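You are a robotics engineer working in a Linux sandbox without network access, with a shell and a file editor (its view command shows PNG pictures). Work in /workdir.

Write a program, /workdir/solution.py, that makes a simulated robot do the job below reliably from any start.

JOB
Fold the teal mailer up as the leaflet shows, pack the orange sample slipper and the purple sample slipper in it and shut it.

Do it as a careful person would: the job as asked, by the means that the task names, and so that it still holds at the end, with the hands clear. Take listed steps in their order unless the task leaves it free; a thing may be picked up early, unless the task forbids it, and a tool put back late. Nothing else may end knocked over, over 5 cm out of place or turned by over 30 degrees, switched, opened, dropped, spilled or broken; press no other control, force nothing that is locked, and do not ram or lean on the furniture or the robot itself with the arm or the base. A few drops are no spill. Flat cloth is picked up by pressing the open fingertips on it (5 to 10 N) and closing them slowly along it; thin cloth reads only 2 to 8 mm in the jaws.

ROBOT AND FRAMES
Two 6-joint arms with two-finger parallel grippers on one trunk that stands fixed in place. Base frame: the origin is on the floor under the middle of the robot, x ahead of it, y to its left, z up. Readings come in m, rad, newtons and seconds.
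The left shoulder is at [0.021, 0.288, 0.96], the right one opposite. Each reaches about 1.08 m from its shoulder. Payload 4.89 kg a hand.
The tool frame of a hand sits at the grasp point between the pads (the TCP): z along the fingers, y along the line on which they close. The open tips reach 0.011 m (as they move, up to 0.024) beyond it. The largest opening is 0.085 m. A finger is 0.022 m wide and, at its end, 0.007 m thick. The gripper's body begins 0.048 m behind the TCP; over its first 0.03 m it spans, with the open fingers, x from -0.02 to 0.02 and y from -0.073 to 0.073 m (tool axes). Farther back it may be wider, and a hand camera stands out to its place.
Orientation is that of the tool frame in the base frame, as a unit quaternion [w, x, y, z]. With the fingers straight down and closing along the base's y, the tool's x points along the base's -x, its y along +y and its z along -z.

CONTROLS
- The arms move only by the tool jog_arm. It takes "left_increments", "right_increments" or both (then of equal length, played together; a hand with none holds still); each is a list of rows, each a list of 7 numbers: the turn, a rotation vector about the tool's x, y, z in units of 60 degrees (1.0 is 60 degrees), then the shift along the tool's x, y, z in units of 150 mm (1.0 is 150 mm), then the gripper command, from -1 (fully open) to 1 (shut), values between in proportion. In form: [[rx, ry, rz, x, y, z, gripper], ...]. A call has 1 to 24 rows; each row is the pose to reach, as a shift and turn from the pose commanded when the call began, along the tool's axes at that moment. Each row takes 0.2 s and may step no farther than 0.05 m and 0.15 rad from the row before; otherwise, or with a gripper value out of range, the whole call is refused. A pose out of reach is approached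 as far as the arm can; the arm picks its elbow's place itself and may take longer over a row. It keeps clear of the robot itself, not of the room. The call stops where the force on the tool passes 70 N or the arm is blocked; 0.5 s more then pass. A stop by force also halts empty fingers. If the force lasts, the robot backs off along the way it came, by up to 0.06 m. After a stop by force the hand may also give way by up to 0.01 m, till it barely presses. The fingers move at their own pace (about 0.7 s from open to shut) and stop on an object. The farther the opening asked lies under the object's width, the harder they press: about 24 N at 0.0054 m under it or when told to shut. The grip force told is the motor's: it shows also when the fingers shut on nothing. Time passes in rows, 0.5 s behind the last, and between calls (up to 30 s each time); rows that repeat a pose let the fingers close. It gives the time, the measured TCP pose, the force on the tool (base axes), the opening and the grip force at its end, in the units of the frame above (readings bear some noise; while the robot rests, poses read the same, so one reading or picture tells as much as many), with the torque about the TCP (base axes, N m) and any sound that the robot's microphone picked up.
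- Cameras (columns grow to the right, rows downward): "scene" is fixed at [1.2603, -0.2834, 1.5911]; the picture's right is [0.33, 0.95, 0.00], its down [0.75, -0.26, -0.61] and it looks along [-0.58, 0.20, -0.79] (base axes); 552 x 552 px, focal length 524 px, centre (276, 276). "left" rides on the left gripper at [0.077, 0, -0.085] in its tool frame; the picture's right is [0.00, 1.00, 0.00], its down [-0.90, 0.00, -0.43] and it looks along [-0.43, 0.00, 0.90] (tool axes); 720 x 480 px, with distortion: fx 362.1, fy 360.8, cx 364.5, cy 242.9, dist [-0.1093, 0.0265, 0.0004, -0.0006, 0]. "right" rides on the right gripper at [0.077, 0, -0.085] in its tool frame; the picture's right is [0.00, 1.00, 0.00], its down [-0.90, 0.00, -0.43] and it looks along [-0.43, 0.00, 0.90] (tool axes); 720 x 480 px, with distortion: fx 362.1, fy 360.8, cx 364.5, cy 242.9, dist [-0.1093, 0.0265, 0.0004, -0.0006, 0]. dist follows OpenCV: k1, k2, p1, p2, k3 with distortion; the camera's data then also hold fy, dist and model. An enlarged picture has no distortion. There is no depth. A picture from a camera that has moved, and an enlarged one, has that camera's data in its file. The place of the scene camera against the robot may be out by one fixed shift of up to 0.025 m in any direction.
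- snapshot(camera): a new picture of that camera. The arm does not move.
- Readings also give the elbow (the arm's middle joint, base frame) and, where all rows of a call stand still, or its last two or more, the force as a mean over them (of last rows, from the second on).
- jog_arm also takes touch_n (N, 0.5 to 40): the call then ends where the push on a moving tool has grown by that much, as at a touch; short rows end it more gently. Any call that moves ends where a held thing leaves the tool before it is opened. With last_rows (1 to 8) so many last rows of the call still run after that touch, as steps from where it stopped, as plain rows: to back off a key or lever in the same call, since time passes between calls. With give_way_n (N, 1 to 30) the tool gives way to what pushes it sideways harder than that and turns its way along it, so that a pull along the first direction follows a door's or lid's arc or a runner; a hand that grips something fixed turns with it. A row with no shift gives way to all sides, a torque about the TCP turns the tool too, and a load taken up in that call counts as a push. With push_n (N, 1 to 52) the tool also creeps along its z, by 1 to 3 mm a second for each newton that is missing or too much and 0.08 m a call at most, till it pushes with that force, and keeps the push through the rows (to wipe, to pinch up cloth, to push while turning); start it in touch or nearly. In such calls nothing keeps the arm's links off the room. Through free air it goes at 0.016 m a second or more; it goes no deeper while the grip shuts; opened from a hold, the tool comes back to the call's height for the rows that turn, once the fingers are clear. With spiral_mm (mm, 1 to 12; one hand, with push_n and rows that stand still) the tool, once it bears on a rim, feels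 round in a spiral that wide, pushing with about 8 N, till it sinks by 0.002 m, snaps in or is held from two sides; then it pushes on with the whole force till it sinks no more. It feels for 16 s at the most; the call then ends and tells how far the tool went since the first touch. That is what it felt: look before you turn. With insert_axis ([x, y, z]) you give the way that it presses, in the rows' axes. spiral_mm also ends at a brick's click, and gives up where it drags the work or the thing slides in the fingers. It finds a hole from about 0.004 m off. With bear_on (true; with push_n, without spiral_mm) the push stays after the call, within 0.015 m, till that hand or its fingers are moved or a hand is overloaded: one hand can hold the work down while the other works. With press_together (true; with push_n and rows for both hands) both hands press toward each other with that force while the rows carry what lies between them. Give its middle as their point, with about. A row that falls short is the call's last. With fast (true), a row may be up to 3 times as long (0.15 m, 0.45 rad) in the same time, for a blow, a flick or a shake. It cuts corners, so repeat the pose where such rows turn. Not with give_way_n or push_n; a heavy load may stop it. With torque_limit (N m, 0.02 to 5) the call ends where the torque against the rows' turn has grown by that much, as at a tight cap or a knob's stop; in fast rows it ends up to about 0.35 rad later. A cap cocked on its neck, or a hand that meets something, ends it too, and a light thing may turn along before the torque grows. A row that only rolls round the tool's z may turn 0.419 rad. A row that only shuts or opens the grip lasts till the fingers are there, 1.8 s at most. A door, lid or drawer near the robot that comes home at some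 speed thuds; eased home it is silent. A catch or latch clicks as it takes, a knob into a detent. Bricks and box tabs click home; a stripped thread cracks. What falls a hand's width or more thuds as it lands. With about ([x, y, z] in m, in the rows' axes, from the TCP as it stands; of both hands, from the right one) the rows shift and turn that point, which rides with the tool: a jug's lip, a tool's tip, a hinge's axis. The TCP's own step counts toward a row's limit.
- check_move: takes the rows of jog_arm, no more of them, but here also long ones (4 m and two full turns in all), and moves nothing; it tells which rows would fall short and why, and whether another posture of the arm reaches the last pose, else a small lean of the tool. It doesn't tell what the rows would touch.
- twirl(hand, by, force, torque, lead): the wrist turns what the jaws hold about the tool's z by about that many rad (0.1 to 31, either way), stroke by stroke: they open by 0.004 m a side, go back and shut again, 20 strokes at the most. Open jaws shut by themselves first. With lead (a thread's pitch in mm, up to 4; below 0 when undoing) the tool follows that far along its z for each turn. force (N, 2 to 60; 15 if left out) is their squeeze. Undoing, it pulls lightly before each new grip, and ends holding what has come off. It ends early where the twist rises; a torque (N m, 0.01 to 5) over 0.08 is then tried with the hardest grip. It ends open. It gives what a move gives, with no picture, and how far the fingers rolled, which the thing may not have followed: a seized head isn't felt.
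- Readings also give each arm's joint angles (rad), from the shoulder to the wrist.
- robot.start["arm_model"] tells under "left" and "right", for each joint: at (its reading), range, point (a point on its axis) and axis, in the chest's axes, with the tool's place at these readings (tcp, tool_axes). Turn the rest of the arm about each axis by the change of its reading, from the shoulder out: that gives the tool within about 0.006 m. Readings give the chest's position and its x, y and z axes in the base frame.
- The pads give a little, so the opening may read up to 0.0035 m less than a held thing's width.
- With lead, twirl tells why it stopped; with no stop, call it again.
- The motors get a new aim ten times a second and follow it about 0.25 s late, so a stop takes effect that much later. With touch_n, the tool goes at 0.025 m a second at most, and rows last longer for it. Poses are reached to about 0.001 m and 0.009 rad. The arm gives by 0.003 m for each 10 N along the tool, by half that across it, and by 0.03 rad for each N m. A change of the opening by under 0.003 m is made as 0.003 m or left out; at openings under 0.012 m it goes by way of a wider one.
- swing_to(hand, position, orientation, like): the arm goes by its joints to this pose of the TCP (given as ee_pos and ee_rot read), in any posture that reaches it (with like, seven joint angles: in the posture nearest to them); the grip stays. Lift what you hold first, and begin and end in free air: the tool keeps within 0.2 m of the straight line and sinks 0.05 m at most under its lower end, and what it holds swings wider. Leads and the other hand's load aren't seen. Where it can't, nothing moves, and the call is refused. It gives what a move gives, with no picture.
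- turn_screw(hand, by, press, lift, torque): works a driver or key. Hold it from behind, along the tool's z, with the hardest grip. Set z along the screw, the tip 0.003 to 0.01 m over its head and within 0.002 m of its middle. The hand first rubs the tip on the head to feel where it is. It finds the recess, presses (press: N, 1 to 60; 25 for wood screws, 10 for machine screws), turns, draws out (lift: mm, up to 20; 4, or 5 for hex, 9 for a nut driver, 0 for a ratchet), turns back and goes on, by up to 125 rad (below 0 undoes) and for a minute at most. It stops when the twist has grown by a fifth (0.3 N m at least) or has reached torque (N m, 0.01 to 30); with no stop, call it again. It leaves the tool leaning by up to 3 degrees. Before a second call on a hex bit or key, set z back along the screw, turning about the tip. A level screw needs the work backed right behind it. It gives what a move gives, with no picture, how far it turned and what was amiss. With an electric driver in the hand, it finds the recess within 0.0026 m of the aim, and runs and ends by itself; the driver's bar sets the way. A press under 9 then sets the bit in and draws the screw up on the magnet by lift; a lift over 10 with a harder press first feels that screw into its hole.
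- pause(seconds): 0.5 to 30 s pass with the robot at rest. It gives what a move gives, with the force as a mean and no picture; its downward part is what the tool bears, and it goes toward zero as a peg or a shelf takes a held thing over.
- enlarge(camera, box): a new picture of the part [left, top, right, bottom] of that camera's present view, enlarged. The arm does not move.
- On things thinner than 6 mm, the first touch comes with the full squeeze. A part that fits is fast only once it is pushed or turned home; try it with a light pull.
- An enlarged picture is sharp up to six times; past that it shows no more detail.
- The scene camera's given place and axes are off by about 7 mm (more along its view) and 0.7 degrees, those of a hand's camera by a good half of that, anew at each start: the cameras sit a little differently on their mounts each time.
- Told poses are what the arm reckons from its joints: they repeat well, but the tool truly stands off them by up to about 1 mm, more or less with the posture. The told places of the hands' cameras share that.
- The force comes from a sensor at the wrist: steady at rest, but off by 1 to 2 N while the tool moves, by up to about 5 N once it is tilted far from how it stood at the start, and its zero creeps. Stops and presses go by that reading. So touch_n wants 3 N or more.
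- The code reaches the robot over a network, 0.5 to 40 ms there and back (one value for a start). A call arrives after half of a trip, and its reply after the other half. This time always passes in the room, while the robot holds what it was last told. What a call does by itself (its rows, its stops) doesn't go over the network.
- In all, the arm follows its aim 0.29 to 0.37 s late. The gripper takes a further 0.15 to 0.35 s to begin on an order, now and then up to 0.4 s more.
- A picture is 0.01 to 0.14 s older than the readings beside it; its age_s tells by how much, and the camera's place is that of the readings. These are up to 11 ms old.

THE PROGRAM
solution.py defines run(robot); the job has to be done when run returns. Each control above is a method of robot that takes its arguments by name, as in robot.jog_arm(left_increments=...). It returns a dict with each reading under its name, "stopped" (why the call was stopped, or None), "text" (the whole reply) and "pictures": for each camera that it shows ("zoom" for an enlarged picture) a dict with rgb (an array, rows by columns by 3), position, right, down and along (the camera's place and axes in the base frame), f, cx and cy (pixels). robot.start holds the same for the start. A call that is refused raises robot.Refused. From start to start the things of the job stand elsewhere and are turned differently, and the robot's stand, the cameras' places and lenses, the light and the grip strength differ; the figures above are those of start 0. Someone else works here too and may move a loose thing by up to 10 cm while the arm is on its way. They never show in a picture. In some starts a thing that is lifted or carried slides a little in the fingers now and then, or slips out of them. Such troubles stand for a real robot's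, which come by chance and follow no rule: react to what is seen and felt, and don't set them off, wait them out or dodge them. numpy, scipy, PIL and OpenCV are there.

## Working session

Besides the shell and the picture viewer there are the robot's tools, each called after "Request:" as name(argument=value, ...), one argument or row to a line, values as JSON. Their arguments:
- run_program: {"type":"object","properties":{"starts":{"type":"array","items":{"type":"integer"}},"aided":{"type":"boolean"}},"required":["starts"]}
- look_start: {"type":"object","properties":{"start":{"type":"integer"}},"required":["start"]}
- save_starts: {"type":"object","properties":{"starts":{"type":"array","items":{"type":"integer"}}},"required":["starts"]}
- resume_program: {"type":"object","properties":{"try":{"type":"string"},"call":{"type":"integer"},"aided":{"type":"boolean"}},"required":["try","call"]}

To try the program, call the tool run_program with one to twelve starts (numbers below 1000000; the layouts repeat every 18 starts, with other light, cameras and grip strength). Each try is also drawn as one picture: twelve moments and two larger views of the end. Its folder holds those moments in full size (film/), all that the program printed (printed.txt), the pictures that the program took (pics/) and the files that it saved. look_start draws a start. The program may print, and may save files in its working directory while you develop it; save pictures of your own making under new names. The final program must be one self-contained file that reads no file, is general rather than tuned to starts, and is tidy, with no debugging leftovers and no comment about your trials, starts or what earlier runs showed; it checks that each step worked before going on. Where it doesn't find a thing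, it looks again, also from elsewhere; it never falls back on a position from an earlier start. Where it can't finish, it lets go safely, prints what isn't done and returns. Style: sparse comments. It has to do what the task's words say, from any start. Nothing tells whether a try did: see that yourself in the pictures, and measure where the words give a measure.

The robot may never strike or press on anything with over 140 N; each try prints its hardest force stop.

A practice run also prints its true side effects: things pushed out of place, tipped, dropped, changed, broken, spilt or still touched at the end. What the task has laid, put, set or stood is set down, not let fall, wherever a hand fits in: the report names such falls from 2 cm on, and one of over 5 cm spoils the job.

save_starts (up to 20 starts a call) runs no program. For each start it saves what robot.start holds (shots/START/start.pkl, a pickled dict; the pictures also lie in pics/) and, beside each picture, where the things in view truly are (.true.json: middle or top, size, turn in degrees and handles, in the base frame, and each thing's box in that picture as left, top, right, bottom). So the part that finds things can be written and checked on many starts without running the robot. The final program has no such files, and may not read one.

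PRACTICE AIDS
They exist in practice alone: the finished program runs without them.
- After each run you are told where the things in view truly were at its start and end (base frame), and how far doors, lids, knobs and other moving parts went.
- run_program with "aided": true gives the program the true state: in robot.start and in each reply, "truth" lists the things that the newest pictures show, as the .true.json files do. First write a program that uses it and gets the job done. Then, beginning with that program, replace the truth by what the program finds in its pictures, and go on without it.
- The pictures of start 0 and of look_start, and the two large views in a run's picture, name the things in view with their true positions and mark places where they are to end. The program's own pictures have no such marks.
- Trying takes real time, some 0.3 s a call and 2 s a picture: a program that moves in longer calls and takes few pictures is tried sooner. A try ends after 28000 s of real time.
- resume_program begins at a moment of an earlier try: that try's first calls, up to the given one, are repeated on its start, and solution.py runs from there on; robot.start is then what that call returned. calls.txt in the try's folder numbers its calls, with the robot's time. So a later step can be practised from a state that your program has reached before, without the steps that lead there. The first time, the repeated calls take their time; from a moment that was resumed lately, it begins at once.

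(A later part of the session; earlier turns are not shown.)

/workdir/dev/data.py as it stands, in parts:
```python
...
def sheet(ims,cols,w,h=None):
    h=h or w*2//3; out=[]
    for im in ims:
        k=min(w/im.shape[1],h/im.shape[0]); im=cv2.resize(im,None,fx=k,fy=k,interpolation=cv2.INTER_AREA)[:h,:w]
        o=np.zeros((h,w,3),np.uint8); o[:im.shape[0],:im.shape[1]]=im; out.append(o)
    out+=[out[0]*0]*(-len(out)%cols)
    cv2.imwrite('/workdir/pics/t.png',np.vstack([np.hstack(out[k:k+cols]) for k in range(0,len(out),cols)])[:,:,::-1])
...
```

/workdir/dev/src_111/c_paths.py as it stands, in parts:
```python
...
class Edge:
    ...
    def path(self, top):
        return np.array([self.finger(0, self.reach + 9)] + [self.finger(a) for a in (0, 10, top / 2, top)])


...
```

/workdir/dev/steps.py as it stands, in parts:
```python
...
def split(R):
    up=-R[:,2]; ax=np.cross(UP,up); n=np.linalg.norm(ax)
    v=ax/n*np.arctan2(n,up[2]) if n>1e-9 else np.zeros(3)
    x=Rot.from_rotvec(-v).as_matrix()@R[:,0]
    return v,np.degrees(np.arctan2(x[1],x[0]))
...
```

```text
truly, parts that move: teal mailer tuck flap turns from 90 (shut) to 0 (open) degrees: -0 at the start, -0 to 111.6 on the way, 88.6 at the end; teal mailer lid turns from 90 (shut) to 0 (open) degrees: 0 at the start, -11.8 to 91 on the way, 91 at the end; teal mailer right lid wing turns from 90 (shut) to 0 (open) degrees: 0 at the start, 0 to 172 on the way, 91 at the end; teal mailer left inner wall turns from 90 (shut) to 0 (open) degrees: 0 at the start, 0 to 107.8 on the way, 88 at the end; teal mailer left wall top turns from 90 (shut) to 0 (open) degrees: 0 at the start, 0 to 99.1 on the way, 91.4 at the end; teal mailer left front ear turns from 90 (shut) to 0 (open) degrees: -0 at the start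, -78.9 to 169 on the way, 89.6 at the end; teal mailer left outer wall turns from 90 (shut) to 0 (open) degrees: 0 at the start, -0.1 to 90.4 on the way, 89.6 at the end; teal mailer left lid wing turns from 90 (shut) to 0 (open) degrees: 0 at the start, 0 to 170.2 on the way, 89.7 at the end
The mailer is folded, packed and shut.

start 279: the program ran to its end; ended at 818 s after 508 calls; force stops 0; side effects: none; picture: runs/111_start279/film.png
truly, at the start (base frame, m): teal mailer middle [0.831, 0.201, 0.741], turned 61.0 degrees; orange sample slipper middle [0.461, 0.15, 0.761], turned -39.0 degrees; teal mailer inside top [0.828, 0.203, 0.743], turned 61.0 degrees; purple sample slipper middle [1.103, 0.227, 0.761], turned -4.0 degrees; teal mailer tuck flap middle [0.576, 0.345, 0.741], turned to -0.0 degrees (shut 90.0, open 0.0); teal mailer right lid wing middle [0.713, 0.399, 0.741], turned to 0.0 degrees (shut 90.0, open 0.0); teal mailer lid middle [0.658, 0.299, 0.741], turned to 0.0 degrees (shut 90.0, open 0.0); mailer leaflet middle [0.779, 0.593, 0.873], turned 0.0 degrees; teal mailer left lid wing middle [0.601, 0.2, 0.741], turned to 0.0 degrees (shut 90.0, open 0.0); teal mailer back wall middle [0.744, 0.251, 0.741], turned to -0.0 degrees (shut 90.0, open 0.0); teal mailer right back ear middle [0.808, 0.361, 0.741], turned to 0.0 degrees (shut 90.0, open 0.0); teal mailer left inner wall middle [0.731, 0.023, 0.741], turned to 0.0 degrees (shut 90.0, open 0.0); teal mailer left back ear middle [0.682, 0.138, 0.741], turned to 0.0 degrees (shut 90.0, open 0.0); teal mailer left wall top middle [0.748, 0.054, 0.741], turned to 0.0 degrees (shut 90.0, open 0.0); teal mailer right outer wall middle [0.897, 0.318,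 0.741], turned to 0.0 degrees (shut 90.0, open 0.0)
truly, at the end (base frame, m): teal mailer middle [0.498, 0.064, 0.741], turned -88.0 degrees; teal mailer right wall top middle [0.501, -0.034, 0.806], turned to 92.2 degrees (shut 90.0, open 0.0); teal mailer left wall top middle [0.495, 0.162, 0.806], turned to 91.6 degrees (shut 90.0, open 0.0); teal mailer right lid wing middle [0.501, -0.025, 0.78], turned to 90.6 degrees (shut 90.0, open 0.0); teal mailer right outer wall middle [0.501, -0.037, 0.774], turned to 89.6 degrees (shut 90.0, open 0.0); teal mailer left lid wing middle [0.496, 0.153, 0.78], turned to 90.5 degrees (shut 90.0, open 0.0); teal mailer right inner wall middle [0.501, -0.03, 0.774], turned to 87.2 degrees (shut 90.0, open 0.0); teal mailer left outer wall middle [0.495, 0.165, 0.774], turned to 89.6 degrees (shut 90.0, open 0.0); teal mailer lid middle [0.499, 0.064, 0.804], turned to 91.1 degrees (shut 90.0, open 0.0); teal mailer left inner wall middle [0.496, 0.158, 0.774], turned to 87.8 degrees (shut 90.0, open 0.0); teal mailer right back ear middle [0.538, -0.032, 0.772], turned to 89.6 degrees (shut 90.0, open 0.0); teal mailer front wall middle [0.43, 0.062, 0.774], turned to 89.3 degrees (shut 90.0, open 0.0); teal mailer tuck flap middle [0.434, 0.062, 0.773], turned to 88.5 degrees (shut 90.0, open 0.0); teal mailer back wall middle [0.565, 0.066, 0.774], turned to 90.9 degrees (shut 90.0, open 0.0)
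truly, parts that move: teal mailer tuck flap turns from 90 (shut) to 0 (open) degrees: -0 at the start, -0 to 114 on the way, 88.5 at the end; teal mailer right lid wing turns from 90 (shut) to 0 (open) degrees: 0 at the start, 0 to 171.8 on the way, 90.6 at the end; teal mailer lid turns from 90 (shut) to 0 (open) degrees: 0 at the start, -13 to 91.1 on the way, 91.1 at the end; teal mailer left lid wing turns from 90 (shut) to 0 (open) degrees: 0 at the start, 0 to 171.8 on the way, 90.5 at the end; teal mailer back wall turns from 90 (shut) to 0 (open) degrees: -0 at the start, -0 to 162.5 on the way, 90.9 at the end; teal mailer right back ear turns from 90 (shut) to 0 (open) degrees: 0 at the start, -76.4 to 166.7 on the way, 89.6 at the end; teal mailer left inner wall turns from 90 (shut) to 0 (open) degrees: 0 at the start, 0 to 110.7 on the way, 87.8 at the end; teal mailer left back ear turns from 90 (shut) to 0 (open) degrees: 0 at the start, -76.4 to 165.9 on the way, 89.6 at the end
The mailer is folded, packed and shut.

start 281: the program ran to its end; ended at 771 s after 456 calls; force stops 0; side effects: none; picture: runs/111_start281/film.png
truly, at the start (base frame, m): teal mailer middle [0.716, -0.053, 0.741], turned 5.0 degrees; orange sample slipper middle [0.396, 0.114, 0.761], turned -58.0 degrees; teal mailer inside top [0.716, -0.05, 0.743], turned 5.0 degrees; purple sample slipper middle [0.952, 0.162, 0.761], turned -20.0 degrees; teal mailer left front ear middle [0.598, -0.163, 0.741], turned to -0.0 degrees (shut 90.0, open 0.0); teal mailer left lid wing middle [0.585, 0.136, 0.741], turned to 0.0 degrees (shut 90.0, open 0.0); teal mailer left inner wall middle [0.513, -0.071, 0.741], turned to 0.0 degrees (shut 90.0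, open 0.0); teal mailer left wall top middle [0.548, -0.068, 0.741], turned to 0.0 degrees (shut 90.0, open 0.0); teal mailer left outer wall middle [0.583, -0.065, 0.741], turned to 0.0 degrees (shut 90.0, open 0.0); teal mailer tuck flap middle [0.691, 0.239, 0.741], turned to -0.0 degrees (shut 90.0, open 0.0); teal mailer left back ear middle [0.58, 0.034, 0.741], turned to 0.0 degrees (shut 90.0, open 0.0); teal mailer lid middle [0.699, 0.144, 0.741], turned to -0.0 degrees (shut 90.0, open 0.0); teal mailer front wall middle [0.725, -0.153, 0.741], turned to 0.0 degrees (shut 90.0, open 0.0); mailer leaflet middle [0.709, 0.435, 0.873], turned 4.0 degrees; teal mailer back wall middle [0.708, 0.046, 0.741], turned to -0.0 degrees (shut 90.0, open 0.0); teal mailer right lid wing middle [0.812, 0.156, 0.741], turned to 0.0 degrees (shut 90.0, open 0.0)
truly, at the end (base frame, m): teal mailer middle [0.489, -0.044, 0.741], turned -99.0 degrees; teal mailer right wall top middle [0.475, -0.141, 0.806], turned to 91.5 degrees (shut 90.0, open 0.0); teal mailer left wall top middle [0.504, 0.053, 0.807], turned to 90.0 degrees (shut 90.0, open 0.0); teal mailer right lid wing middle [0.476, -0.132, 0.78], turned to 90.7 degrees (shut 90.0, open 0.0); teal mailer left lid wing middle [0.502, 0.044, 0.78], turned to 90.7 degrees (shut 90.0, open 0.0); teal mailer right outer wall middle [0.474, -0.144, 0.774], turned to 89.6 degrees (shut 90.0, open 0.0); teal mailer right inner wall middle [0.475, -0.137, 0.774], turned to 87.9 degrees (shut 90.0, open 0.0); teal mailer left outer wall middle [0.504, 0.056, 0.774], turned to 89.6 degrees (shut 90.0, open 0.0); teal mailer left inner wall middle [0.503, 0.049, 0.774], turned to 89.4 degrees (shut 90.0, open 0.0);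 teal mailer lid middle [0.49, -0.044, 0.804], turned to 91.1 degrees (shut 90.0, open 0.0); teal mailer right back ear middle [0.511, -0.146, 0.772], turned to 89.6 degrees (shut 90.0, open 0.0); teal mailer front wall middle [0.422, -0.034, 0.774], turned to 89.3 degrees (shut 90.0, open 0.0); teal mailer tuck flap middle [0.425, -0.034, 0.773], turned to 88.5 degrees (shut 90.0, open 0.0); teal mailer back wall middle [0.556, -0.054, 0.774], turned to 90.9 degrees (shut 90.0, open 0.0)
truly, parts that move: teal mailer left front ear turns from 90 (shut) to 0 (open) degrees: -0 at the start, -78.9 to 167.7 on the way, 89.6 at the end; teal mailer left lid wing turns from 90 (shut) to 0 (open) degrees: 0 at the start, 0 to 171.9 on the way, 90.7 at the end; teal mailer left inner wall turns from 90 (shut) to 0 (open) degrees: 0 at the start, 0 to 110.7 on the way, 89.4 at the end; teal mailer left wall top turns from 90 (shut) to 0 (open) degrees: 0 at the start, 0 to 99.3 on the way, 90 at the end; teal mailer left outer wall turns from 90 (shut) to 0 (open) degrees: 0 at the start, -0.1 to 90.4 on the way, 89.6 at the end; teal mailer tuck flap turns from 90 (shut) to 0 (open) degrees: -0 at the start, -0 to 113.2 on the way, 88.5 at the end; teal mailer left back ear turns from 90 (shut) to 0 (open) degrees: 0 at the start, -68.9 to 165.8 on the way, 89.6 at the end; teal mailer lid turns from 90 (shut) to 0 (open) degrees: -0 at the start, -10.8 to 91.1 on the way, 91.1 at the end
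The mailer is folded, packed and shut.

start 284: the program ran to its end; ended at 775 s after 448 calls; force stops 0; side effects: none; picture: runs/111_start284/film.png
truly, at the start (base frame, m): teal mailer middle [0.732, 0.121, 0.741], turned 14.0 degrees; orange sample slipper middle [0.388, 0.255, 0.761], turned 83.0 degrees; teal mailer inside top [0.731, 0.125, 0.743], turned 14.0 degrees; purple sample slipper middle [1.028, 0.281, 0.761], turned -6.0 degrees; mailer leaflet middle [0.715, 0.627, 0.873], turned 3.0 degrees; teal mailer tuck flap middle [0.662, 0.406, 0.741], turned to -0.0 degrees (shut 90.0, open 0.0); teal mailer left front ear middle [0.632, -0.006, 0.741], turned to -0.0 degrees (shut 90.0, open 0.0); teal mailer lid middle [0.684, 0.314, 0.741], turned to -0.0 degrees (shut 90.0, open 0.0); teal mailer front wall middle [0.756, 0.024, 0.741], turned to 0.0 degrees (shut 90.0, open 0.0); teal mailer right lid wing middle [0.795, 0.343, 0.741], turned to 0.0 degrees (shut 90.0, open 0.0); teal mailer left outer wall middle [0.603, 0.089, 0.741], turned to 0.0 degrees (shut 90.0, open 0.0); teal mailer left wall top middle [0.568, 0.08, 0.741], turned to 0.0 degrees (shut 90.0, open 0.0); teal mailer left lid wing middle [0.574, 0.288, 0.741], turned to 0.0 degrees (shut 90.0, open 0.0); teal mailer left inner wall middle [0.534, 0.072, 0.741], turned to 0.0 degrees (shut 90.0, open 0.0); teal mailer back wall middle [0.708, 0.218, 0.741], turned to -0.0 degrees (shut 90.0, open 0.0); teal mailer right back ear middle [0.833, 0.248, 0.741], turned to 0.0 degrees (shut 90.0, open 0.0)
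truly, at the end (base frame, m): teal mailer middle [0.464, 0.088, 0.741], turned -90.0 degrees; teal mailer right wall top middle [0.464, -0.01, 0.806], turned to 91.0 degrees (shut 90.0, open 0.0); teal mailer left wall top middle [0.464, 0.185, 0.806], turned to 91.4 degrees (shut 90.0, open 0.0); teal mailer right lid wing middle [0.464, -0.002, 0.78], turned to 90.6 degrees (shut 90.0, open 0.0); teal mailer left lid wing middle [0.463, 0.177, 0.78], turned to 90.4 degrees (shut 90.0, open 0.0); teal mailer right outer wall middle [0.464, -0.013, 0.774], turned to 89.6 degrees (shut 90.0, open 0.0); teal mailer right inner wall middle [0.464, -0.006, 0.774], turned to 88.3 degrees (shut 90.0, open 0.0); teal mailer left outer wall middle [0.463, 0.189, 0.774], turned to 89.6 degrees (shut 90.0, open 0.0); teal mailer left inner wall middle [0.464, 0.182, 0.774], turned to 88.0 degrees (shut 90.0, open 0.0); teal mailer lid middle [0.464, 0.088, 0.804], turned to 91.1 degrees (shut 90.0, open 0.0); teal mailer right back ear middle [0.5, -0.01, 0.772], turned to 89.6 degrees (shut 90.0, open 0.0); teal mailer front wall middle [0.396, 0.088, 0.774], turned to 89.3 degrees (shut 90.0, open 0.0); teal mailer tuck flap middle [0.399, 0.088, 0.773], turned to 88.5 degrees (shut 90.0, open 0.0); teal mailer back wall middle [0.531, 0.088, 0.774], turned to 90.9 degrees (shut 90.0, open 0.0)
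truly, parts that move: teal mailer tuck flap turns from 90 (shut) to 0 (open) degrees: -0 at the start, -0 to 113.1 on the way, 88.5 at the end; teal mailer left front ear turns from 90 (shut) to 0 (open) degrees: -0 at the start, -78.9 to 170.5 on the way, 89.6 at the end; teal mailer lid turns from 90 (shut) to 0 (open) degrees: -0 at the start, -11.1 to 91.1 on the way, 91.1 at the end; teal mailer front wall turns from 90 (shut) to 0 (open) degrees: 0 at the start, 0 to 162.1 on the way, 89.3 at the end; teal mailer right lid wing turns from 90 (shut) to 0 (open) degrees: 0 at the start, 0 to 172 on the way, 90.6 at the end; teal mailer left outer wall turns from 90 (shut) to 0 (open) degrees: 0 at the start, 0 to 90.4 on the way, 89.6 at the end; teal mailer left wall top turns from 90 (shut) to 0 (open) degrees: 0 at the start, 0 to 99.1 on the way, 91.4 at the end; teal mailer left lid wing turns from 90 (shut) to 0 (open) degrees: 0 at the start, 0 to 171.8 on the way, 90.4 at the end
The mailer is folded, packed and shut.

start 285: the program ran to its end; ended at 968 s after 606 calls; force stops 0; side effects: none; picture: runs/111_start285/film.png
truly, at the start (base frame, m): teal mailer middle [0.729, 0.195, 0.741], turned 35.0 degrees; orange sample slipper middle [0.405, 0.159, 0.761], turned 123.0 degrees; teal mailer inside top [0.727, 0.198, 0.743], turned 35.0 degrees; purple sample slipper middle [1.037, 0.318, 0.761], turned -74.0 degrees; teal mailer tuck flap middle [0.561, 0.435, 0.741], turned to -0.0 degrees (shut 90.0, open 0.0); teal mailer left lid wing middle [0.521, 0.293, 0.741], turned to 0.0 degrees (shut 90.0, open 0.0); teal mailer lid middle [0.615, 0.357, 0.741], turned to -0.0 degrees (shut 90.0, open 0.0); teal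 mailer left inner wall middle [0.562, 0.077, 0.741], turned to 0.0 degrees (shut 90.0, open 0.0); mailer leaflet middle [0.652, 0.613, 0.873], turned 4.0 degrees; teal mailer left wall top middle [0.591, 0.098, 0.741], turned to 0.0 degrees (shut 90.0, open 0.0); teal mailer left front ear middle [0.681, 0.041, 0.741], turned to -0.0 degrees (shut 90.0, open 0.0); teal mailer left outer wall middle [0.62, 0.118, 0.741], turned to 0.0 degrees (shut 90.0, open 0.0); teal mailer left back ear middle [0.568, 0.202, 0.741], turned to 0.0 degrees (shut 90.0, open 0.0); teal mailer back wall middle [0.672, 0.277, 0.741], turned to -0.0 degrees (shut 90.0, open 0.0); teal mailer right lid wing middle [0.708, 0.424, 0.741], turned to 0.0 degrees (shut 90.0, open 0.0); teal mailer right back ear middle [0.777, 0.349, 0.741], turned to 0.0 degrees (shut 90.0, open 0.0)
truly, at the end (base frame, m): teal mailer middle [0.448, 0.11, 0.741], turned -90.0 degrees; teal mailer right wall top middle [0.447, 0.013, 0.806], turned to 90.7 degrees (shut 90.0, open 0.0); teal mailer left wall top middle [0.449, 0.208, 0.806], turned to 91.6 degrees (shut 90.0, open 0.0); teal mailer right lid wing middle [0.448, 0.021, 0.78], turned to 91.1 degrees (shut 90.0, open 0.0); teal mailer left lid wing middle [0.449, 0.2, 0.78], turned to 90.5 degrees (shut 90.0, open 0.0); teal mailer right front ear middle [0.41, 0.013, 0.773], turned to 89.6 degrees (shut 90.0, open 0.0); teal mailer right outer wall middle [0.447, 0.009, 0.774], turned to 89.6 degrees (shut 90.0, open 0.0); teal mailer left outer wall middle [0.449, 0.211, 0.774], turned to 89.6 degrees (shut 90.0, open 0.0); teal mailer right inner wall middle [0.447, 0.016, 0.774], turned to 88.6 degrees (shut 90.0, open 0.0); teal mailer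 left inner wall middle [0.449, 0.204, 0.774], turned to 87.8 degrees (shut 90.0, open 0.0); teal mailer lid middle [0.449, 0.11, 0.804], turned to 91.4 degrees (shut 90.0, open 0.0); teal mailer front wall middle [0.38, 0.111, 0.774], turned to 89.4 degrees (shut 90.0, open 0.0); teal mailer tuck flap middle [0.383, 0.111, 0.773], turned to 88.1 degrees (shut 90.0, open 0.0); teal mailer back wall middle [0.515, 0.11, 0.774], turned to 90.6 degrees (shut 90.0, open 0.0)
truly, parts that move: teal mailer tuck flap turns from 90 (shut) to 0 (open) degrees: -0 at the start, -0 to 112.1 on the way, 88.1 at the end; teal mailer left lid wing turns from 90 (shut) to 0 (open) degrees: 0 at the start, 0 to 172 on the way, 90.5 at the end; teal mailer lid turns from 90 (shut) to 0 (open) degrees: -0 at the start, -9.4 to 91.4 on the way, 91.4 at the end; teal mailer left inner wall turns from 90 (shut) to 0 (open) degrees: 0 at the start, 0 to 110.7 on the way, 87.8 at the end; teal mailer left wall top turns from 90 (shut) to 0 (open) degrees: 0 at the start, 0 to 99.1 on the way, 91.6 at the end; teal mailer left front ear turns from 90 (shut) to 0 (open) degrees: -0 at the start, -78.9 to 167.8 on the way, 89.6 at the end; teal mailer left outer wall turns from 90 (shut) to 0 (open) degrees: 0 at the start, -0.1 to 90.4 on the way, 89.6 at the end; teal mailer left back ear turns from 90 (shut) to 0 (open) degrees: 0 at the start, -66 to 167 on the way, 89.6 at the end
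packing the slippers: the slipper is not in the fingers
packing the slippers: the slipper is not in the fingers
packing the slippers: a move was stopped (stopped in row 2 (left hand): the held thing left the tool; the commanded pose is now the measured one)
packing the slippers: the slipper is not in the fingers
The mailer is folded, packed and shut.
```

```bash
cd /workdir; cmp solution.py dev/solution_111.py && echo same; ls runs/111_start270 runs/111_start270/film; ls runs/111_start270/pics | sort -n | tail -90 | tr '\n' ' '; grep -n "def slipper_grips" -B30 -A40 src/h_plan.py
```

```text
same
runs/111_start270:
calls.txt
film
film.png
pics
printed.txt
solution.py

runs/111_start270/film:
00_0s.png
01_47s.png
02_77s.png
03_112s.png
04_155s.png
05_219s.png
06_278s.png
07_387s.png
08_477s.png
09_661s.png
10_782s.png
11_912s.png
433_left.json 433_left.png 434_right.json 434_right.png 435_zoom.json 435_zoom.png 442_left.json 442_left.png 443_right.json 443_right.png 444_zoom.json 444_zoom.png 446_left.json 446_left.png 447_right.json 447_right.png 448_zoom.json 448_zoom.png 459_left.json 459_left.png 460_right.json 460_right.png 461_zoom.json 461_zoom.png 462_left.json 462_left.png 463_right.json 463_right.png 464_zoom.json 464_zoom.png 465_left.json 465_left.png 467_right.json 467_right.png 468_zoom.json 468_zoom.png 469_left.json 469_left.png 470_right.json 470_right.png 471_zoom.json 471_zoom.png 472_left.json 472_left.png 473_right.json 473_right.png 474_zoom.json 474_zoom.png 475_left.json 475_left.png 477_right.json 477_right.png 478_zoom.json 478_zoom.png 479_left.json 479_left.png 480_right.json 480_right.png 481_zoom.json 481_zoom.png 482_left.json 482_left.png 483_right.json 483_right.png 484_zoom.json 484_zoom.png 485_left.json 485_left.png 486_right.json 486_right.png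 487_zoom.json 487_zoom.png 488_left.json 488_left.png 490_right.json 490_right.png 491_zoom.json 491_zoom.png 492_left.json 492_left.png 493_right.json 493_right.png 494_zoom.json 494_zoom.png 495_left.json 495_left.png 496_right.json 496_right.png 497_zoom.json 497_zoom.png 
```

View /workdir/runs/111_start270/film.png

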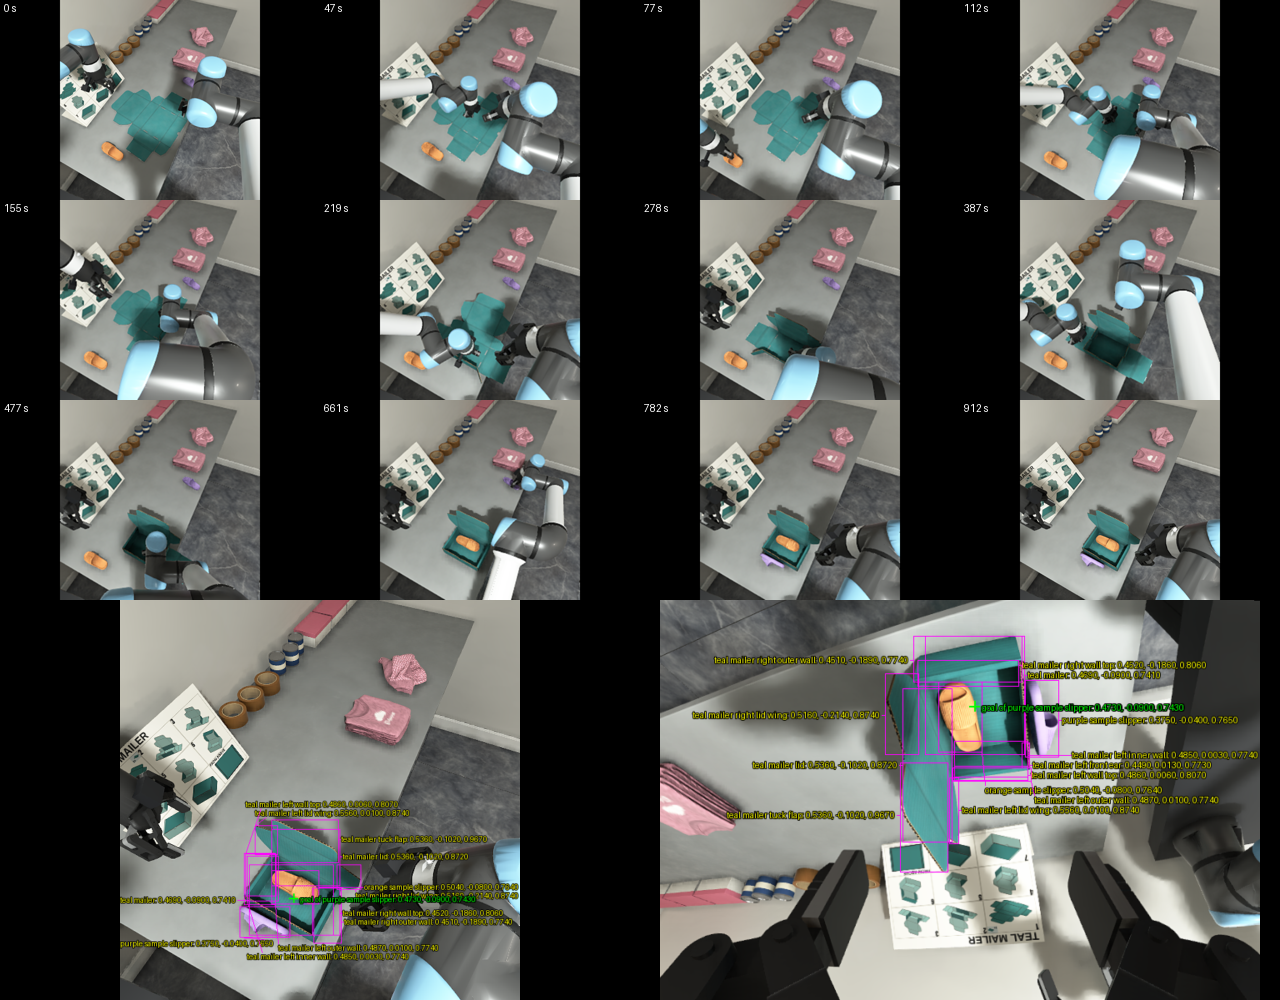

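```bash
cd /workdir; cat src/h_plan.py; grep -n "def slipper_grips" -B3 -A45 src/*.py | cut -d- -f3- | head -90; grep -n "def footing\|def on_side\|def is_level\|def brought" -A10 src/a_geometry.py src/c_paths.py | head -70
```

```text
from g_steps import *


BULGES = sorted(grid(*[(-1, -0.5, 0, 0.5, 1)] * 2).reshape(-1, 2), key=length)


def between(A, B, count=14, bulge=(0, 0), pace=1.0, long_turn=False):
    """Places on the way from A to B, with the way bent by the bulge and the turn made early or late."""
    turned = wrap(yaw_of(B) - yaw_of(A))
    turned -= 360 * np.sign(turned) * long_turn
    return [placed(*(A[:3, 3] + (B - A)[:3, 3] * s + np.r_[bulge, 0] * sin(180 * s)), yaw_of(A) + turned * s ** pace)
            for s in np.linspace(0, 1, count)]


def tasks():
    """For each fold: poses of the working hand, taken to be the right one, and a pose of the holding hand."""
    middle = pose([-20, -10, 5], 225, 15, 180)
    aside = pose([-152, -15, 8], 225, 25, 180)
    return {
        "front": (np.vstack([front_edge(1).path(55)[::2], front_path([12, 60, 170])]), pose([0, 28, 5], 135, 22, 90)),
        "lift back": (back_edge(1).path(85)[::2], moved(middle, [50, 0, 0])),
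        "back": (back_path([32, 70, 110, 170]), aside),
        "ears": (np.vstack([ear_path(1)[[0, 3, 5, 8, 12, 19]], ear_path(-1)[::6]]), middle),
        "stand": (upright_path()[::6], aside),
        "side": (side_work()[::4], middle),
        "wing": (wing_path()[::6], WALL_TOP),
        "shut": (np.vstack([tuck_path()[::11], shutting_path(0)[[0, 2, 4, 9, 13]]]), BACKSTOP),
    }


class Planning(Folding):
    """Chooses where on the table the work is done, and by which hand."""

    TASKS = tasks()

    def ease_of(self, task, h, places):
        eases, balls = [], []
        for hand, path in zip((h, OTHER[h]), self.TASKS[task]):
            poses = np.vstack([carried(B, mirrored(path, SIGN[h])) for B in places])
            eases.append(self.ease(hand, poses, SLIPPERS).reshape(len(places), -1).min(1))
            balls.append(self.arms[hand].solve(poses)[2].reshape(len(places), -1, 4))
        gaps = [gap_between(*pair) + {"shut": -5, "wing": 12}.get(task, 45) for pair in zip(*balls)]
        return np.minimum.reduce(eases + [gaps, self.world.support(poses[:, :3]) - 25])

    def lie_of(self, places, folds, avoid=()):
        """How much room the mailer has in each of these places, and how well its base lies on the table."""
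        outline, base = card_outline(folds), np.c_[PANELS["base"][3], np.zeros(4)]
        points = np.array([apply(B, outline) for B in places])
        others = [name for name in self.world.slippers if name not in avoid or self.world.packed(name)]
        room = np.minimum(self.world.room_distance(points) - 15, self.world.slipper_distance(points, others))
        return room.min(1), self.world.support(np.array([apply(B, base) for B in places])).min(1)

    def discomfort(self, places, todo, start):
        """Adds up how far each of these folds, made by the better of its hands, falls short of easy."""
        total = np.array(start, float)
        for task, hands in todo:
            k = np.flatnonzero(total < total.min() + 120)
            ease = np.max([self.ease_of(task, h, [places[i] for i in k]) for h in hands], 0)
            total[np.setdiff1d(np.arange(len(total)), k)] = np.inf
            total[k] += (22 - ease).clip(0) ** 2 / 25
        return total

    def working_place(self, todo, avoid):
        folds = {**self.world.folds, "front": 90}
        places = [placed(*apply(self.world.corner, [u, v, 0])[:2], self.world.table, yaw)
                  for u in range(150, 421, 25) for v in range(120, 421, 25) for yaw in range(-130, -59, 10)]
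        room, support = self.lie_of(places, folds, avoid)
        places = [B for B, r, s in zip(places, room, support) if r > 15 and s > 15]
        if not places:
            raise Trouble("there is no free place on the table to work in")
        awkward = [length(B[:2, 3] - [520, 0]) / 25 + abs(wrap(yaw_of(B) + 90 - bearing(B[:2, 3]) / 2)) / 4
                   for B in places]
        return places[np.argmin(self.discomfort(places, todo, awkward))]

    def way_to_carry(self, start, goal, avoid):
        """The hand, its grip on the front wall and the places through which it takes the mailer."""
        folds, best = {**self.world.folds, "front": 90}, (-np.inf,)
        height = 44 if any(map(self.world.packed, self.world.slippers)) else 36
        ends = [np.minimum(found.min(), cap) for found, cap in zip(self.lie_of([start, goal], folds, avoid), (12, 0))]
        for stops in (between(start, goal, 14, 100 * bulge, pace) for bulge in BULGES for pace in (1, 0.7, 1.5)):
            lie = min(found.min() - end for found, end in zip(self.lie_of(stops, folds, avoid), ends))
            if lie > best[0]:
                for h in HANDS:
                    for grip in (pose([0, -HALF_Y, height], camera) for camera in (0, 180)):
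                        ease = self.ease(h, [carried(B, grip) for B in stops], SLIPPERS).min() - 10
                        best = max(best, (min(lie, ease), ease, h, grip, stops), key=lambda found: found[:2])
            if best[0] > -1:
                break
        return best[0], best[2:]

    def front_place(self, goal, avoid):
        """Where the blank has to be slid for the front wall's fold, and the way on from there."""
        box, shifts = self.world.box, grid(np.arange(-330, 61, 30), np.arange(-300, 391, 30), [0]).reshape(-1, 3)
        places = [frame(shift) @ box for shift in shifts]
        room, support = self.lie_of(places, self.world.folds, avoid)
        least = min(self.lie_of([box], self.world.folds, avoid)[0][0], 12) - 1
        places = [B for B, r, s in zip(places, room, support) if r > least and s > -15]
        score = np.minimum(self.ease_of("front", "right", places), 20) - [length((B - box)[:3, 3]) / 30 for B in places]
        best = (-np.inf,)
        for i in np.argsort(-score)[:15]:
            if score[i] <= best[0]:
                break
            sliding = self.lie_of(between(box, places[i], 8), self.world.folds, avoid)[0].min() - least
            carrying, way = self.way_to_carry(places[i], goal, avoid)
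            best = max(best, (score[i] + min(sliding, carrying + 1, 0), places[i], way), key=lambda found: found[0])
        return best[1:]

    def way_to_drag(self, goal):
        fingers = [(h, pose([0, 58, CARD], camera)) for h in HANDS for camera in range(0, 360, 90)]
        stops = between(self.world.box, goal, 5)
        return max(fingers, key=lambda f: self.ease(f[0], [carried(B, f[1]) for B in stops]).min())

    def working_space(self, place, todo):
        """Balls that cover the hands at work on a mailer in this place."""
        balls = [self.arms[hand].solve(carried(place, mirrored(path, SIGN[h])))[2].reshape(-1, 4)
                 for task, hands in todo for h in hands for hand, path in zip((h, OTHER[h]), self.TASKS[task])]
        return np.vstack(balls)

    def free_places(self, name, balls):
        """Places for a slipper clear of these balls, the other things and the table's edges; roomy, near ones first."""
        world = self.world
        rim = grid(np.linspace(-1, 1, 5), (-1, 1), [0]).reshape(-1, 3) * [*SLIPPER_HALF, 0]
        balls = balls[balls[:, 2] - balls[:, 3] < world.table + 80]
        places = [world.corner @ placed(u, v, world.table - world.corner[2, 3], yaw)
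                  for u in range(50, 720, 30) for v in range(50, 720, 30) for yaw in range(0, 180, 45)]
        places = [T for T in places if min(length((T[:3, 3] - arm.base)[:2]) for arm in self.arms.values()) < 800]
        points = np.array([apply(T, rim) for T in places])
        room = np.minimum.reduce([[(slipper_gap(T, balls[:, :3]) - balls[:, 3]).min() - 10 for T in places],
                                  world.support(points).min(1) - 5, world.room_distance(points).min(1) - 25,
                                  world.slipper_distance(points, (name,)).min(1) - 30]).clip(None, 12)
        order = np.lexsort((length(points.mean(1) - world.slippers[name][:3, 3]).round(), -(room // 4)))
        return [places[i] for i in order if room[i] >= min(room.max() - 3, -4)]


@functools.cache
src/c_paths.py:193:def slipper_grips(tilted, side):
    """Ways to take a slipper, with x towards the toe, and how much speaks against each.
    Only a grip along the strap fits into the mailer. One across the sole turns the slipper square by itself."""
    grips, straps = [], [(16, 8, 64, 0)] + [(14, 0, 60, 12)] * tilted
    for lean, camera in itertools.product((-56, -48, -44, *range(-40, 41, 5), 44, 48, 56), (0, 180)):
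        if side:
            grips += [[-20, -11 * side, 34, lean, roll * side, camera, 30, abs(lean) / 5 + abs(roll - 8) / 2]
                      for roll in (-4, 8, 20)]
            continue
        y = np.sign(lean) * np.interp(abs(lean), (0, 10, 25, 40, 48), (0, 2.5, 2.5, -1.5, -3))
        for z, pitch, width, cost in straps:
            grips.append([31, y, z + 9 * abs(sin(lean)), pitch, lean, camera + 90, width, cost + abs(lean) / 10])
        sole = np.r_[0, 0, 3 + 11 * abs(sin(lean)), lean, 0, camera, 82]
        for (x, cost), twist in itertools.product(((-20, 4), (-42, 5), (25, 6)), (0, -18, 18, -24, 24)):
            if lean % 10 != 5 and (abs(twist) < 20 or abs(lean) >= 40):
                grips.append([*carried(placed(x, 0, 0, twist), sole), cost + abs(lean) / 10 + abs(twist) / 4])
    return np.array(grips)[:, :7], np.array(grips)[:, 7]
src/a_geometry.py:78:def is_level(T):
src/a_geometry.py-79-    return T[2, 2] > 0.9999
src/a_geometry.py-80-
src/a_geometry.py-81-
src/a_geometry.py-82-def apart(A, B):
src/a_geometry.py-83-    """How far two frames differ, with each degree of yaw counted as 2 mm."""
src/a_geometry.py-84-    return length((A - B)[:3, 3]) + 2 * abs(wrap(yaw_of(A) - yaw_of(B)))
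src/a_geometry.py-85-
src/a_geometry.py-86-
src/a_geometry.py-87-def grid(*axes):
src/a_geometry.py-88-    return np.stack(np.meshgrid(*axes, indexing="ij"), -1)
--
src/c_paths.py:178:def on_side(T):
src/c_paths.py-179-    """1 or -1 for a slipper that lies on its side with the strap to its left or right, and else 0."""
src/c_paths.py-180-    return -int(T[2, 1] / 0.85)
src/c_paths.py-181-
src/c_paths.py-182-
src/c_paths.py:183:def footing(T):
src/c_paths.py-184-    """The frame in which a slipper's grips are given: its own, or a level one under it if it lies on its side."""
src/c_paths.py-185-    return placed(*apply(T, UP * 20) - UP * 27, yaw_of(T)) if on_side(T) else T
src/c_paths.py-186-
src/c_paths.py-187-
src/c_paths.py:188:def brought(T, goal):
src/c_paths.py-189-    return goal @ np.linalg.inv(footing(T)) @ T
src/c_paths.py-190-
src/c_paths.py-191-
src/c_paths.py-192-@functools.cache
src/c_paths.py-193-def slipper_grips(tilted, side):
src/c_paths.py-194-    """Ways to take a slipper, with x towards the toe, and how much speaks against each.
src/c_paths.py-195-    Only a grip along the strap fits into the mailer. One across the sole turns the slipper square by itself."""
src/c_paths.py-196-    grips, straps = [], [(16, 8, 64, 0)] + [(14, 0, 60, 12)] * tilted
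src/c_paths.py-197-    for lean, camera in itertools.product((-56, -48, -44, *range(-40, 41, 5), 44, 48, 56), (0, 180)):
src/c_paths.py-198-        if side:
```

```bash
cd /workdir/dev; cat > /tmp/v.py <<'EOF'
import sys; sys.path.insert(0,'/workdir/dev')
from data import *
d='/workdir/runs/111_start270/pics/'
ims=[cv2.imread(d+n+'.png')[:,:,::-1] for n in ('495_left','496_right','497_zoom')]
ims[0]=ims[0][:320,200:560]; ims[1]=ims[1][:320,200:560]
sheet(ims,3,500,460)
EOF
python3 /tmp/v.py; sed -n '372,420p' ../runs/111_start270/calls.txt | cut -c1-110
```

```text
372 678.6 s snapshot
373 678.7 s snapshot
374 678.7 s enlarge
375 684.8 s jog_arm
376 690.4 s jog_arm
377 692.3 s jog_arm
378 692.3 s snapshot
379 692.4 s snapshot
380 692.5 s enlarge
381 694.2 s jog_arm
382 695.4 s jog_arm
383 697.9 s jog_arm
384 699.0 s jog_arm
385 704.5 s jog_arm
386 705.8 s jog_arm
387 705.9 s snapshot
388 706.0 s snapshot
389 706.0 s enlarge
390 709.5 s jog_arm
391 711.0 s jog_arm
392 712.5 s jog_arm
393 716.1 s jog_arm
394 720.0 s jog_arm
395 724.0 s jog_arm
396 724.0 s snapshot
397 724.1 s snapshot
398 724.1 s enlarge
399 730.2 s jog_arm
400 730.2 s snapshot
401 730.3 s snapshot
402 730.4 s enlarge
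403 735.1 s jog_arm
404 736.3 s jog_arm
405 738.7 s jog_arm
406 739.8 s jog_arm
407 745.4 s jog_arm
408 747.3 s jog_arm
409 748.8 s jog_arm
410 750.1 s jog_arm
411 753.7 s jog_arm
412 753.7 s snapshot
413 753.8 s snapshot
414 753.9 s enlarge
415 767.0 s snapshot
416 767.0 s snapshot
417 767.1 s enlarge
418 781.7 s snapshot
419 781.8 s snapshot
420 781.9 s enlarge
```

View /workdir/pics/t.png

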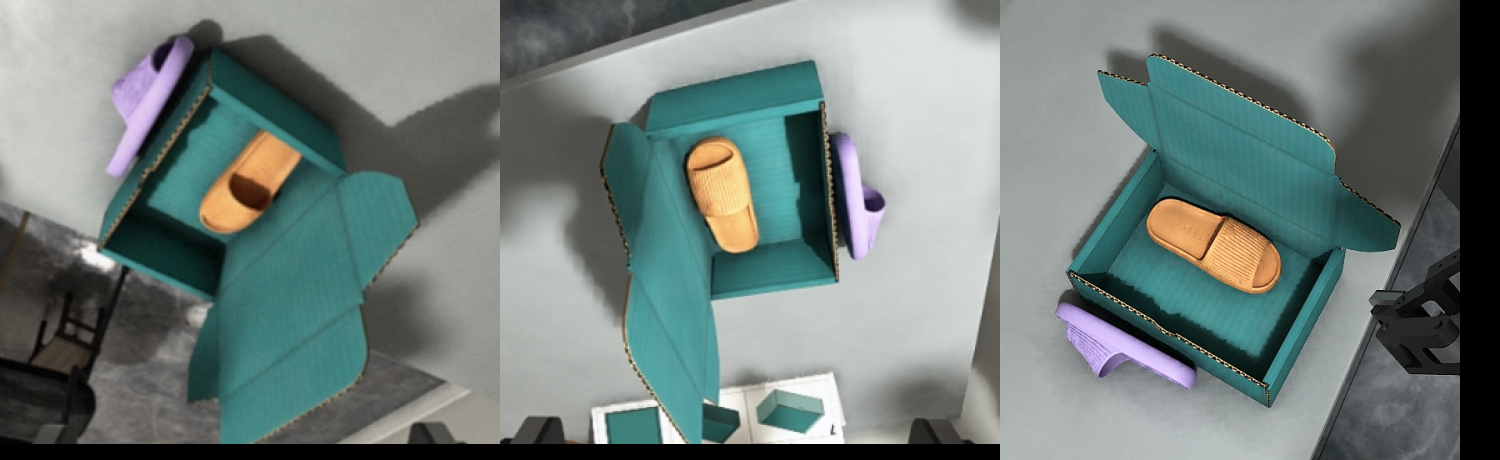

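```bash
cd /workdir; for d in runs/08[6-9]_* runs/09[0-3]_* runs/097_* runs/105_* runs/111_*; do if grep -q "packing\|slipper" $d/printed.txt 2>/dev/null; then echo "$d (L$(( ${d##*start} % 18 ))): $(grep -v 'cannot be reached\|^The mailer is' $d/printed.txt | sed 's/packing the slippers: //; s/a move was stopped (stopped in //; s/: the held thing left.*//; s/the slipper //' | cut -c1-60 | tr '\n' ';')"; fi; done; ls -d runs/08[6-9]_* runs/09[0-3]_* runs/097_* | wc -l; cat dev/grips.py; cat dev/drops.py; cat dev/s_grip2.py
```

```text
runs/086_start202 (L4): folding the front wall: has been moved;
runs/086_start204 (L6): has been moved;
runs/086_start207 (L9): row 23 (left hand);
runs/086_start208 (L10): has been moved;
runs/087_start232 (L16): looking: a slipper cannot be found;looking: a slipper cannot be found;looking: a slipper cannot be found;Not done: packing the slippers, folding the left wing, foldi;
runs/089_start232 (L16): t: 625.7;left_ee_pos: [0.439, -0.0062, 0.8304];left_ee_rot: [0.13, -0.003, 0.989, -0.067];left_ft_force: [-0.2, -1.0, 0.2];left_torque: [0.17, -0.01, 0.04];left_width: 0.0525;left_grasp_force: 0.0;left_joint angles: [0.625, 0.394, 0.0, 2.124, 2.81, 1.614, 0;left_elbow: [0.1881, 0.3189, 1.3519];right_ee_pos: [0.3959, -0.1946, 1.1202];right_ee_rot: [0.215, -0.457, 0.856, 0.115];right_ft_force: [-1.3, -0.3, -0.7];right_torque: [0.08, -0.22, -0.12];right_width: 0.0853;right_grasp_force: 0.2;right_joint angles: [-0.014, -0.536, 0.0, 2.159, 1.908, 1.16;right_elbow: [-0.1571, -0.41, 1.325];left joints allow a turn about the tool's z of: [3.665, -2.4;chest position: [0.0002, 0.0, 0.9599];chest axes: [[1.0, 0.0, 0.0], [0.0, 1.0, 0.0], [0.0, 0.0, 1.;left {'name': 'orange sample slipper', 'centre': [0.513, -0.;left {'name': 'purple sample slipper', 'centre':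 [0.444, -0.;right {'name': 'orange sample slipper', 'centre': [0.513, -0;right {'name': 'purple sample slipper', 'centre': [0.444, -0;scene {'name': 'orange sample slipper', 'centre': [0.513, -0;scene {'name': 'purple sample slipper', 'centre': [0.444, -0;
runs/090_start232 (L16): None [0.45, -0.0125, 0.7844] [0.1, -1.1, 0.4];now [0.4499, -0.0125, 0.7844] 0.0369 10.2 [0.05, -1.05, 0.37;    teal mailer [0.485, -0.035, 0.741] -90.0 0;    purple sample slipper [0.457, -0.05, 0.766] -1.0 2;
runs/091_start232 (L16): None [0.4507, -0.0125, 0.7877] [-0.1, -0.4, -0.1];now [0.4507, -0.0125, 0.7878] 0.0536 0.0 [-0.2, -0.35, -0.11;    teal mailer [0.482, -0.027, 0.741] -91.0 0;    purple sample slipper [0.455, -0.046, 0.776] 0.0 11;
runs/097_start259 (L7): has been moved;
runs/097_start260 (L8): has been moved;
runs/097_start262 (L10): row 2 (left hand);row 2 (left hand);row 2 (left hand);row 2 (left hand);row 2 (left hand);row 2 (left hand);row 2 (left hand);
runs/097_start264 (L12): row 10 (right hand);
runs/097_start265 (L13): folding the front wall: row 3 (left hand): the force on the ;row 6 (left hand);
runs/097_start268 (L16): row 24 (left hand);row 2 (left hand);
runs/105_start254 (L2): is not in the fingers;
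runs/105_start255 (L3): has been moved;row 24 (left hand);
runs/105_start257 (L5): has been moved;
runs/105_start283 (L13): folding the front wall: has been moved;
runs/111_start270 (L0): row 11 (right hand);row 14 (right hand);row 7 (left hand);Not done: packing the slippers, folding the left wing, foldi;
runs/111_start275 (L5): row 2 (left hand);
runs/111_start285 (L15): is not in the fingers;is not in the fingers;row 2 (left hand);is not in the fingers;
41
import glob,re,sys
for f in sorted(sum((glob.glob(f'/workdir/runs/0{r}_*/log.txt') for r in sys.argv[1:]),[]),key=lambda f:int(re.search(r'start(\d+)',f)[1])%18):
    s=int(re.search(r'start(\d+)',f)[1]); o=f'L{s%18} {f[14:17]}_{s}:'; on=False
    for l in open(f):
        m=re.match(r'take (\w)\w+ (\w)\w+ \[(.*)\]',l)
        if m: g=[float(x) for x in m[3].split()]; o+=f' {m[1]}{"S" if g[6]>80 else "T" if g[6]>70 else ""}{max(abs(g[4]),abs(g[3])*(g[6]>80)):.0f}'; on=True
        m=re.search(r'^#\d+ take.* w(\d+) g(\d+)',l)
        if m and on: o+=f'g{m[2]}'; on=False
        if l.startswith('TROUBLE') and 'slipper' in l: o+='!SLIP'+re.search(r'row (\d+)',l)[1] if 'left the tool' in l else '!moved' if 'moved' in l else '!drop' if 'purpose' in l else '!'
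    print(o[:200])
from rec import *
CASES=[(22,24,'orange'),(22,27,'orange'),(22,31,'purple'),(43,28,'orange'),(37,31,'orange'),(44,30,'orange'),(44,34,'purple'),(46,24,'orange'),(46,30,'purple'),(32,24,'orange'),(32,28,'purple'),(31,26,'orange'),(31,29,'orange')]
def crop(v,p,half=110,shapes=()):
    px=v.project(p[None])[0]; e=half*v.focal[0]/length(p-v.pose[:3,3]); k=120/e
    M=np.array([[k,0,120-k*px[0]],[0,k,120-k*px[1]]]); im=cv2.warpAffine(v.rgb,M,(240,240))
    for s in shapes: cv2.polylines(im,[cv2.convexHull((v.project(s)*k+M[:,2]).astype(np.int32))],True,(255,255,0))
    return im
if __name__=='__main__':
    ims=[]
    for s,k,n in [CASES[i] for i in (2,3,4,7,10,12)]:
        r=Rec(57,s); V=r.at(k); p=np.array(r.T[n+' sample slipper']['centre'])*1000; print(s,k,len(V),r.T[n+' sample slipper'])
        ims+=[crop(v,p) for v in V[:3]]
    sheet(ims,6,240,240)
from aided import *
import json
def run(robot):
    start=int(os.getcwd().split('start')[1].split('_')[0]); R=np.random.default_rng(start)
    b=Watched(robot); b.truth(False); h='left'; name='orange'; W=b.world
    W.corner=pickle.load(open('/workdir/dev/corners.pkl','rb'))[start%18]; W.box[2,3]=739.5
    b.travel('right',pose([400,-450,1150],180,width=85)); b.truth(); W.box[2,3]=739.5
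    t=lambda: b.seen[name+' sample slipper']
    home=true_slipper(t()); home[2,3]=739.5; home[0,3]+=25
    def rel():
        p=carried(np.linalg.inv(true_slipper(t())),b.measured(h))
        return [round(float(v),1) for v in (b.width(h),b.reading[h+'_grasp_force'],*p[:3],t()['tilt'],b.force(h)[2])]
    def trial():
        T=true_slipper(t()); T[2,3]=739.5; W.slippers[name]=T
        for _ in range(50):
            l=float(R.choice([0,0,10,20,20,20,30,40,48])*R.choice([-1,1])); cam=R.choice([90,270])
            x,y,z,w=R.uniform(28,33),R.uniform(-4,4),R.uniform(13,19),R.uniform(31,35); up=float(R.choice([0,2.5]))
            grip=np.r_[x,y,z+9*abs(sin(l)),8,l,cam,64]; g=carried(T,grip)
            if b.ease(h,[g,backed(g,30),carried(home,grip)],SLIPPERS).min()>8 and (abs(wrap(g[5]-b.aim[h][5]))<90 or _>30): break
        else: raise Trouble('no grip')
        o=dict(start=start,l=l,x=x,y=y,z=z,w=w,up=up,lost=0)
        b.travel(h,backed(g,30),(name,)); T=true_slipper(t()); T[2,3]=739.5; g=carried(T,grip)
        b.go(h,backed(g,12),step=12); b.go(h,g,step=6,touch_n=12); o['down']=rel()
        try:
            b.shift(h,width=w,rest=4,loose=True); o['shut']=rel()
            p=moved(b.aim[h],UP*18); q=carried(home@np.linalg.inv(T),p)
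            b.go(h,moved(p,-UP*9),p,q,moved(q,[0,25,0]),q,step=25,rest=4); o['held']=rel()
            Job.set_down(b,h,739.5+grip[2]); o['set']=rel(); A=true_slipper(t())
            b.shift(h,UP*up,width=b.width(h)+10,rest=3,loose=True); o['open']=rel()
            e=moved(b.aim[h],UP*(6-up),width=52); b.go(h,e,rest=2,loose=True); b.go(h,backed(e,25),step=20,loose=True)
            o['moved']=(true_slipper(t())-A)[:3,3].round(1).tolist()
        except Trouble as e:
            o['lost']=1; o['why']=str(e)[:90]; b.come_free()
        log('TRIAL',json.dumps(o))
    for k in range(26):
        try: trial()
        except Trouble as e: log('ERR',e); b.come_free()
        if t()['tilt']>25: break
```

```bash
cd /workdir/dev; cat > zooms.py <<'EOF'
# zooms.py TRY N: the last N enlarged scene pictures, with their call numbers
from data import *
d='/workdir/runs/'+sys.argv[1]
P=sorted(glob.glob(d+'/pics/*_zoom.png'),key=lambda f:int(f.split('/')[-1].split('_')[0]))
C=[l.split()[0] for l in open(d+'/calls.txt') if 'enlarge' in l]; print(len(P),len(C))
ims=[]
for f,c in list(zip(P[::-1],C[::-1]))[int(sys.argv[3]) if sys.argv[3:] else 0:int(sys.argv[2])][::-1]:
    o=cv2.resize(cv2.imread(f),(260,260))[:,:,::-1].copy(); cv2.putText(o,c,(2,18),0,0.7,(255,255,0),2); ims.append(o)
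sheet(ims,6,260,260)
EOF
python3 zooms.py 111_start285 38 8
```

```text
56 56
```

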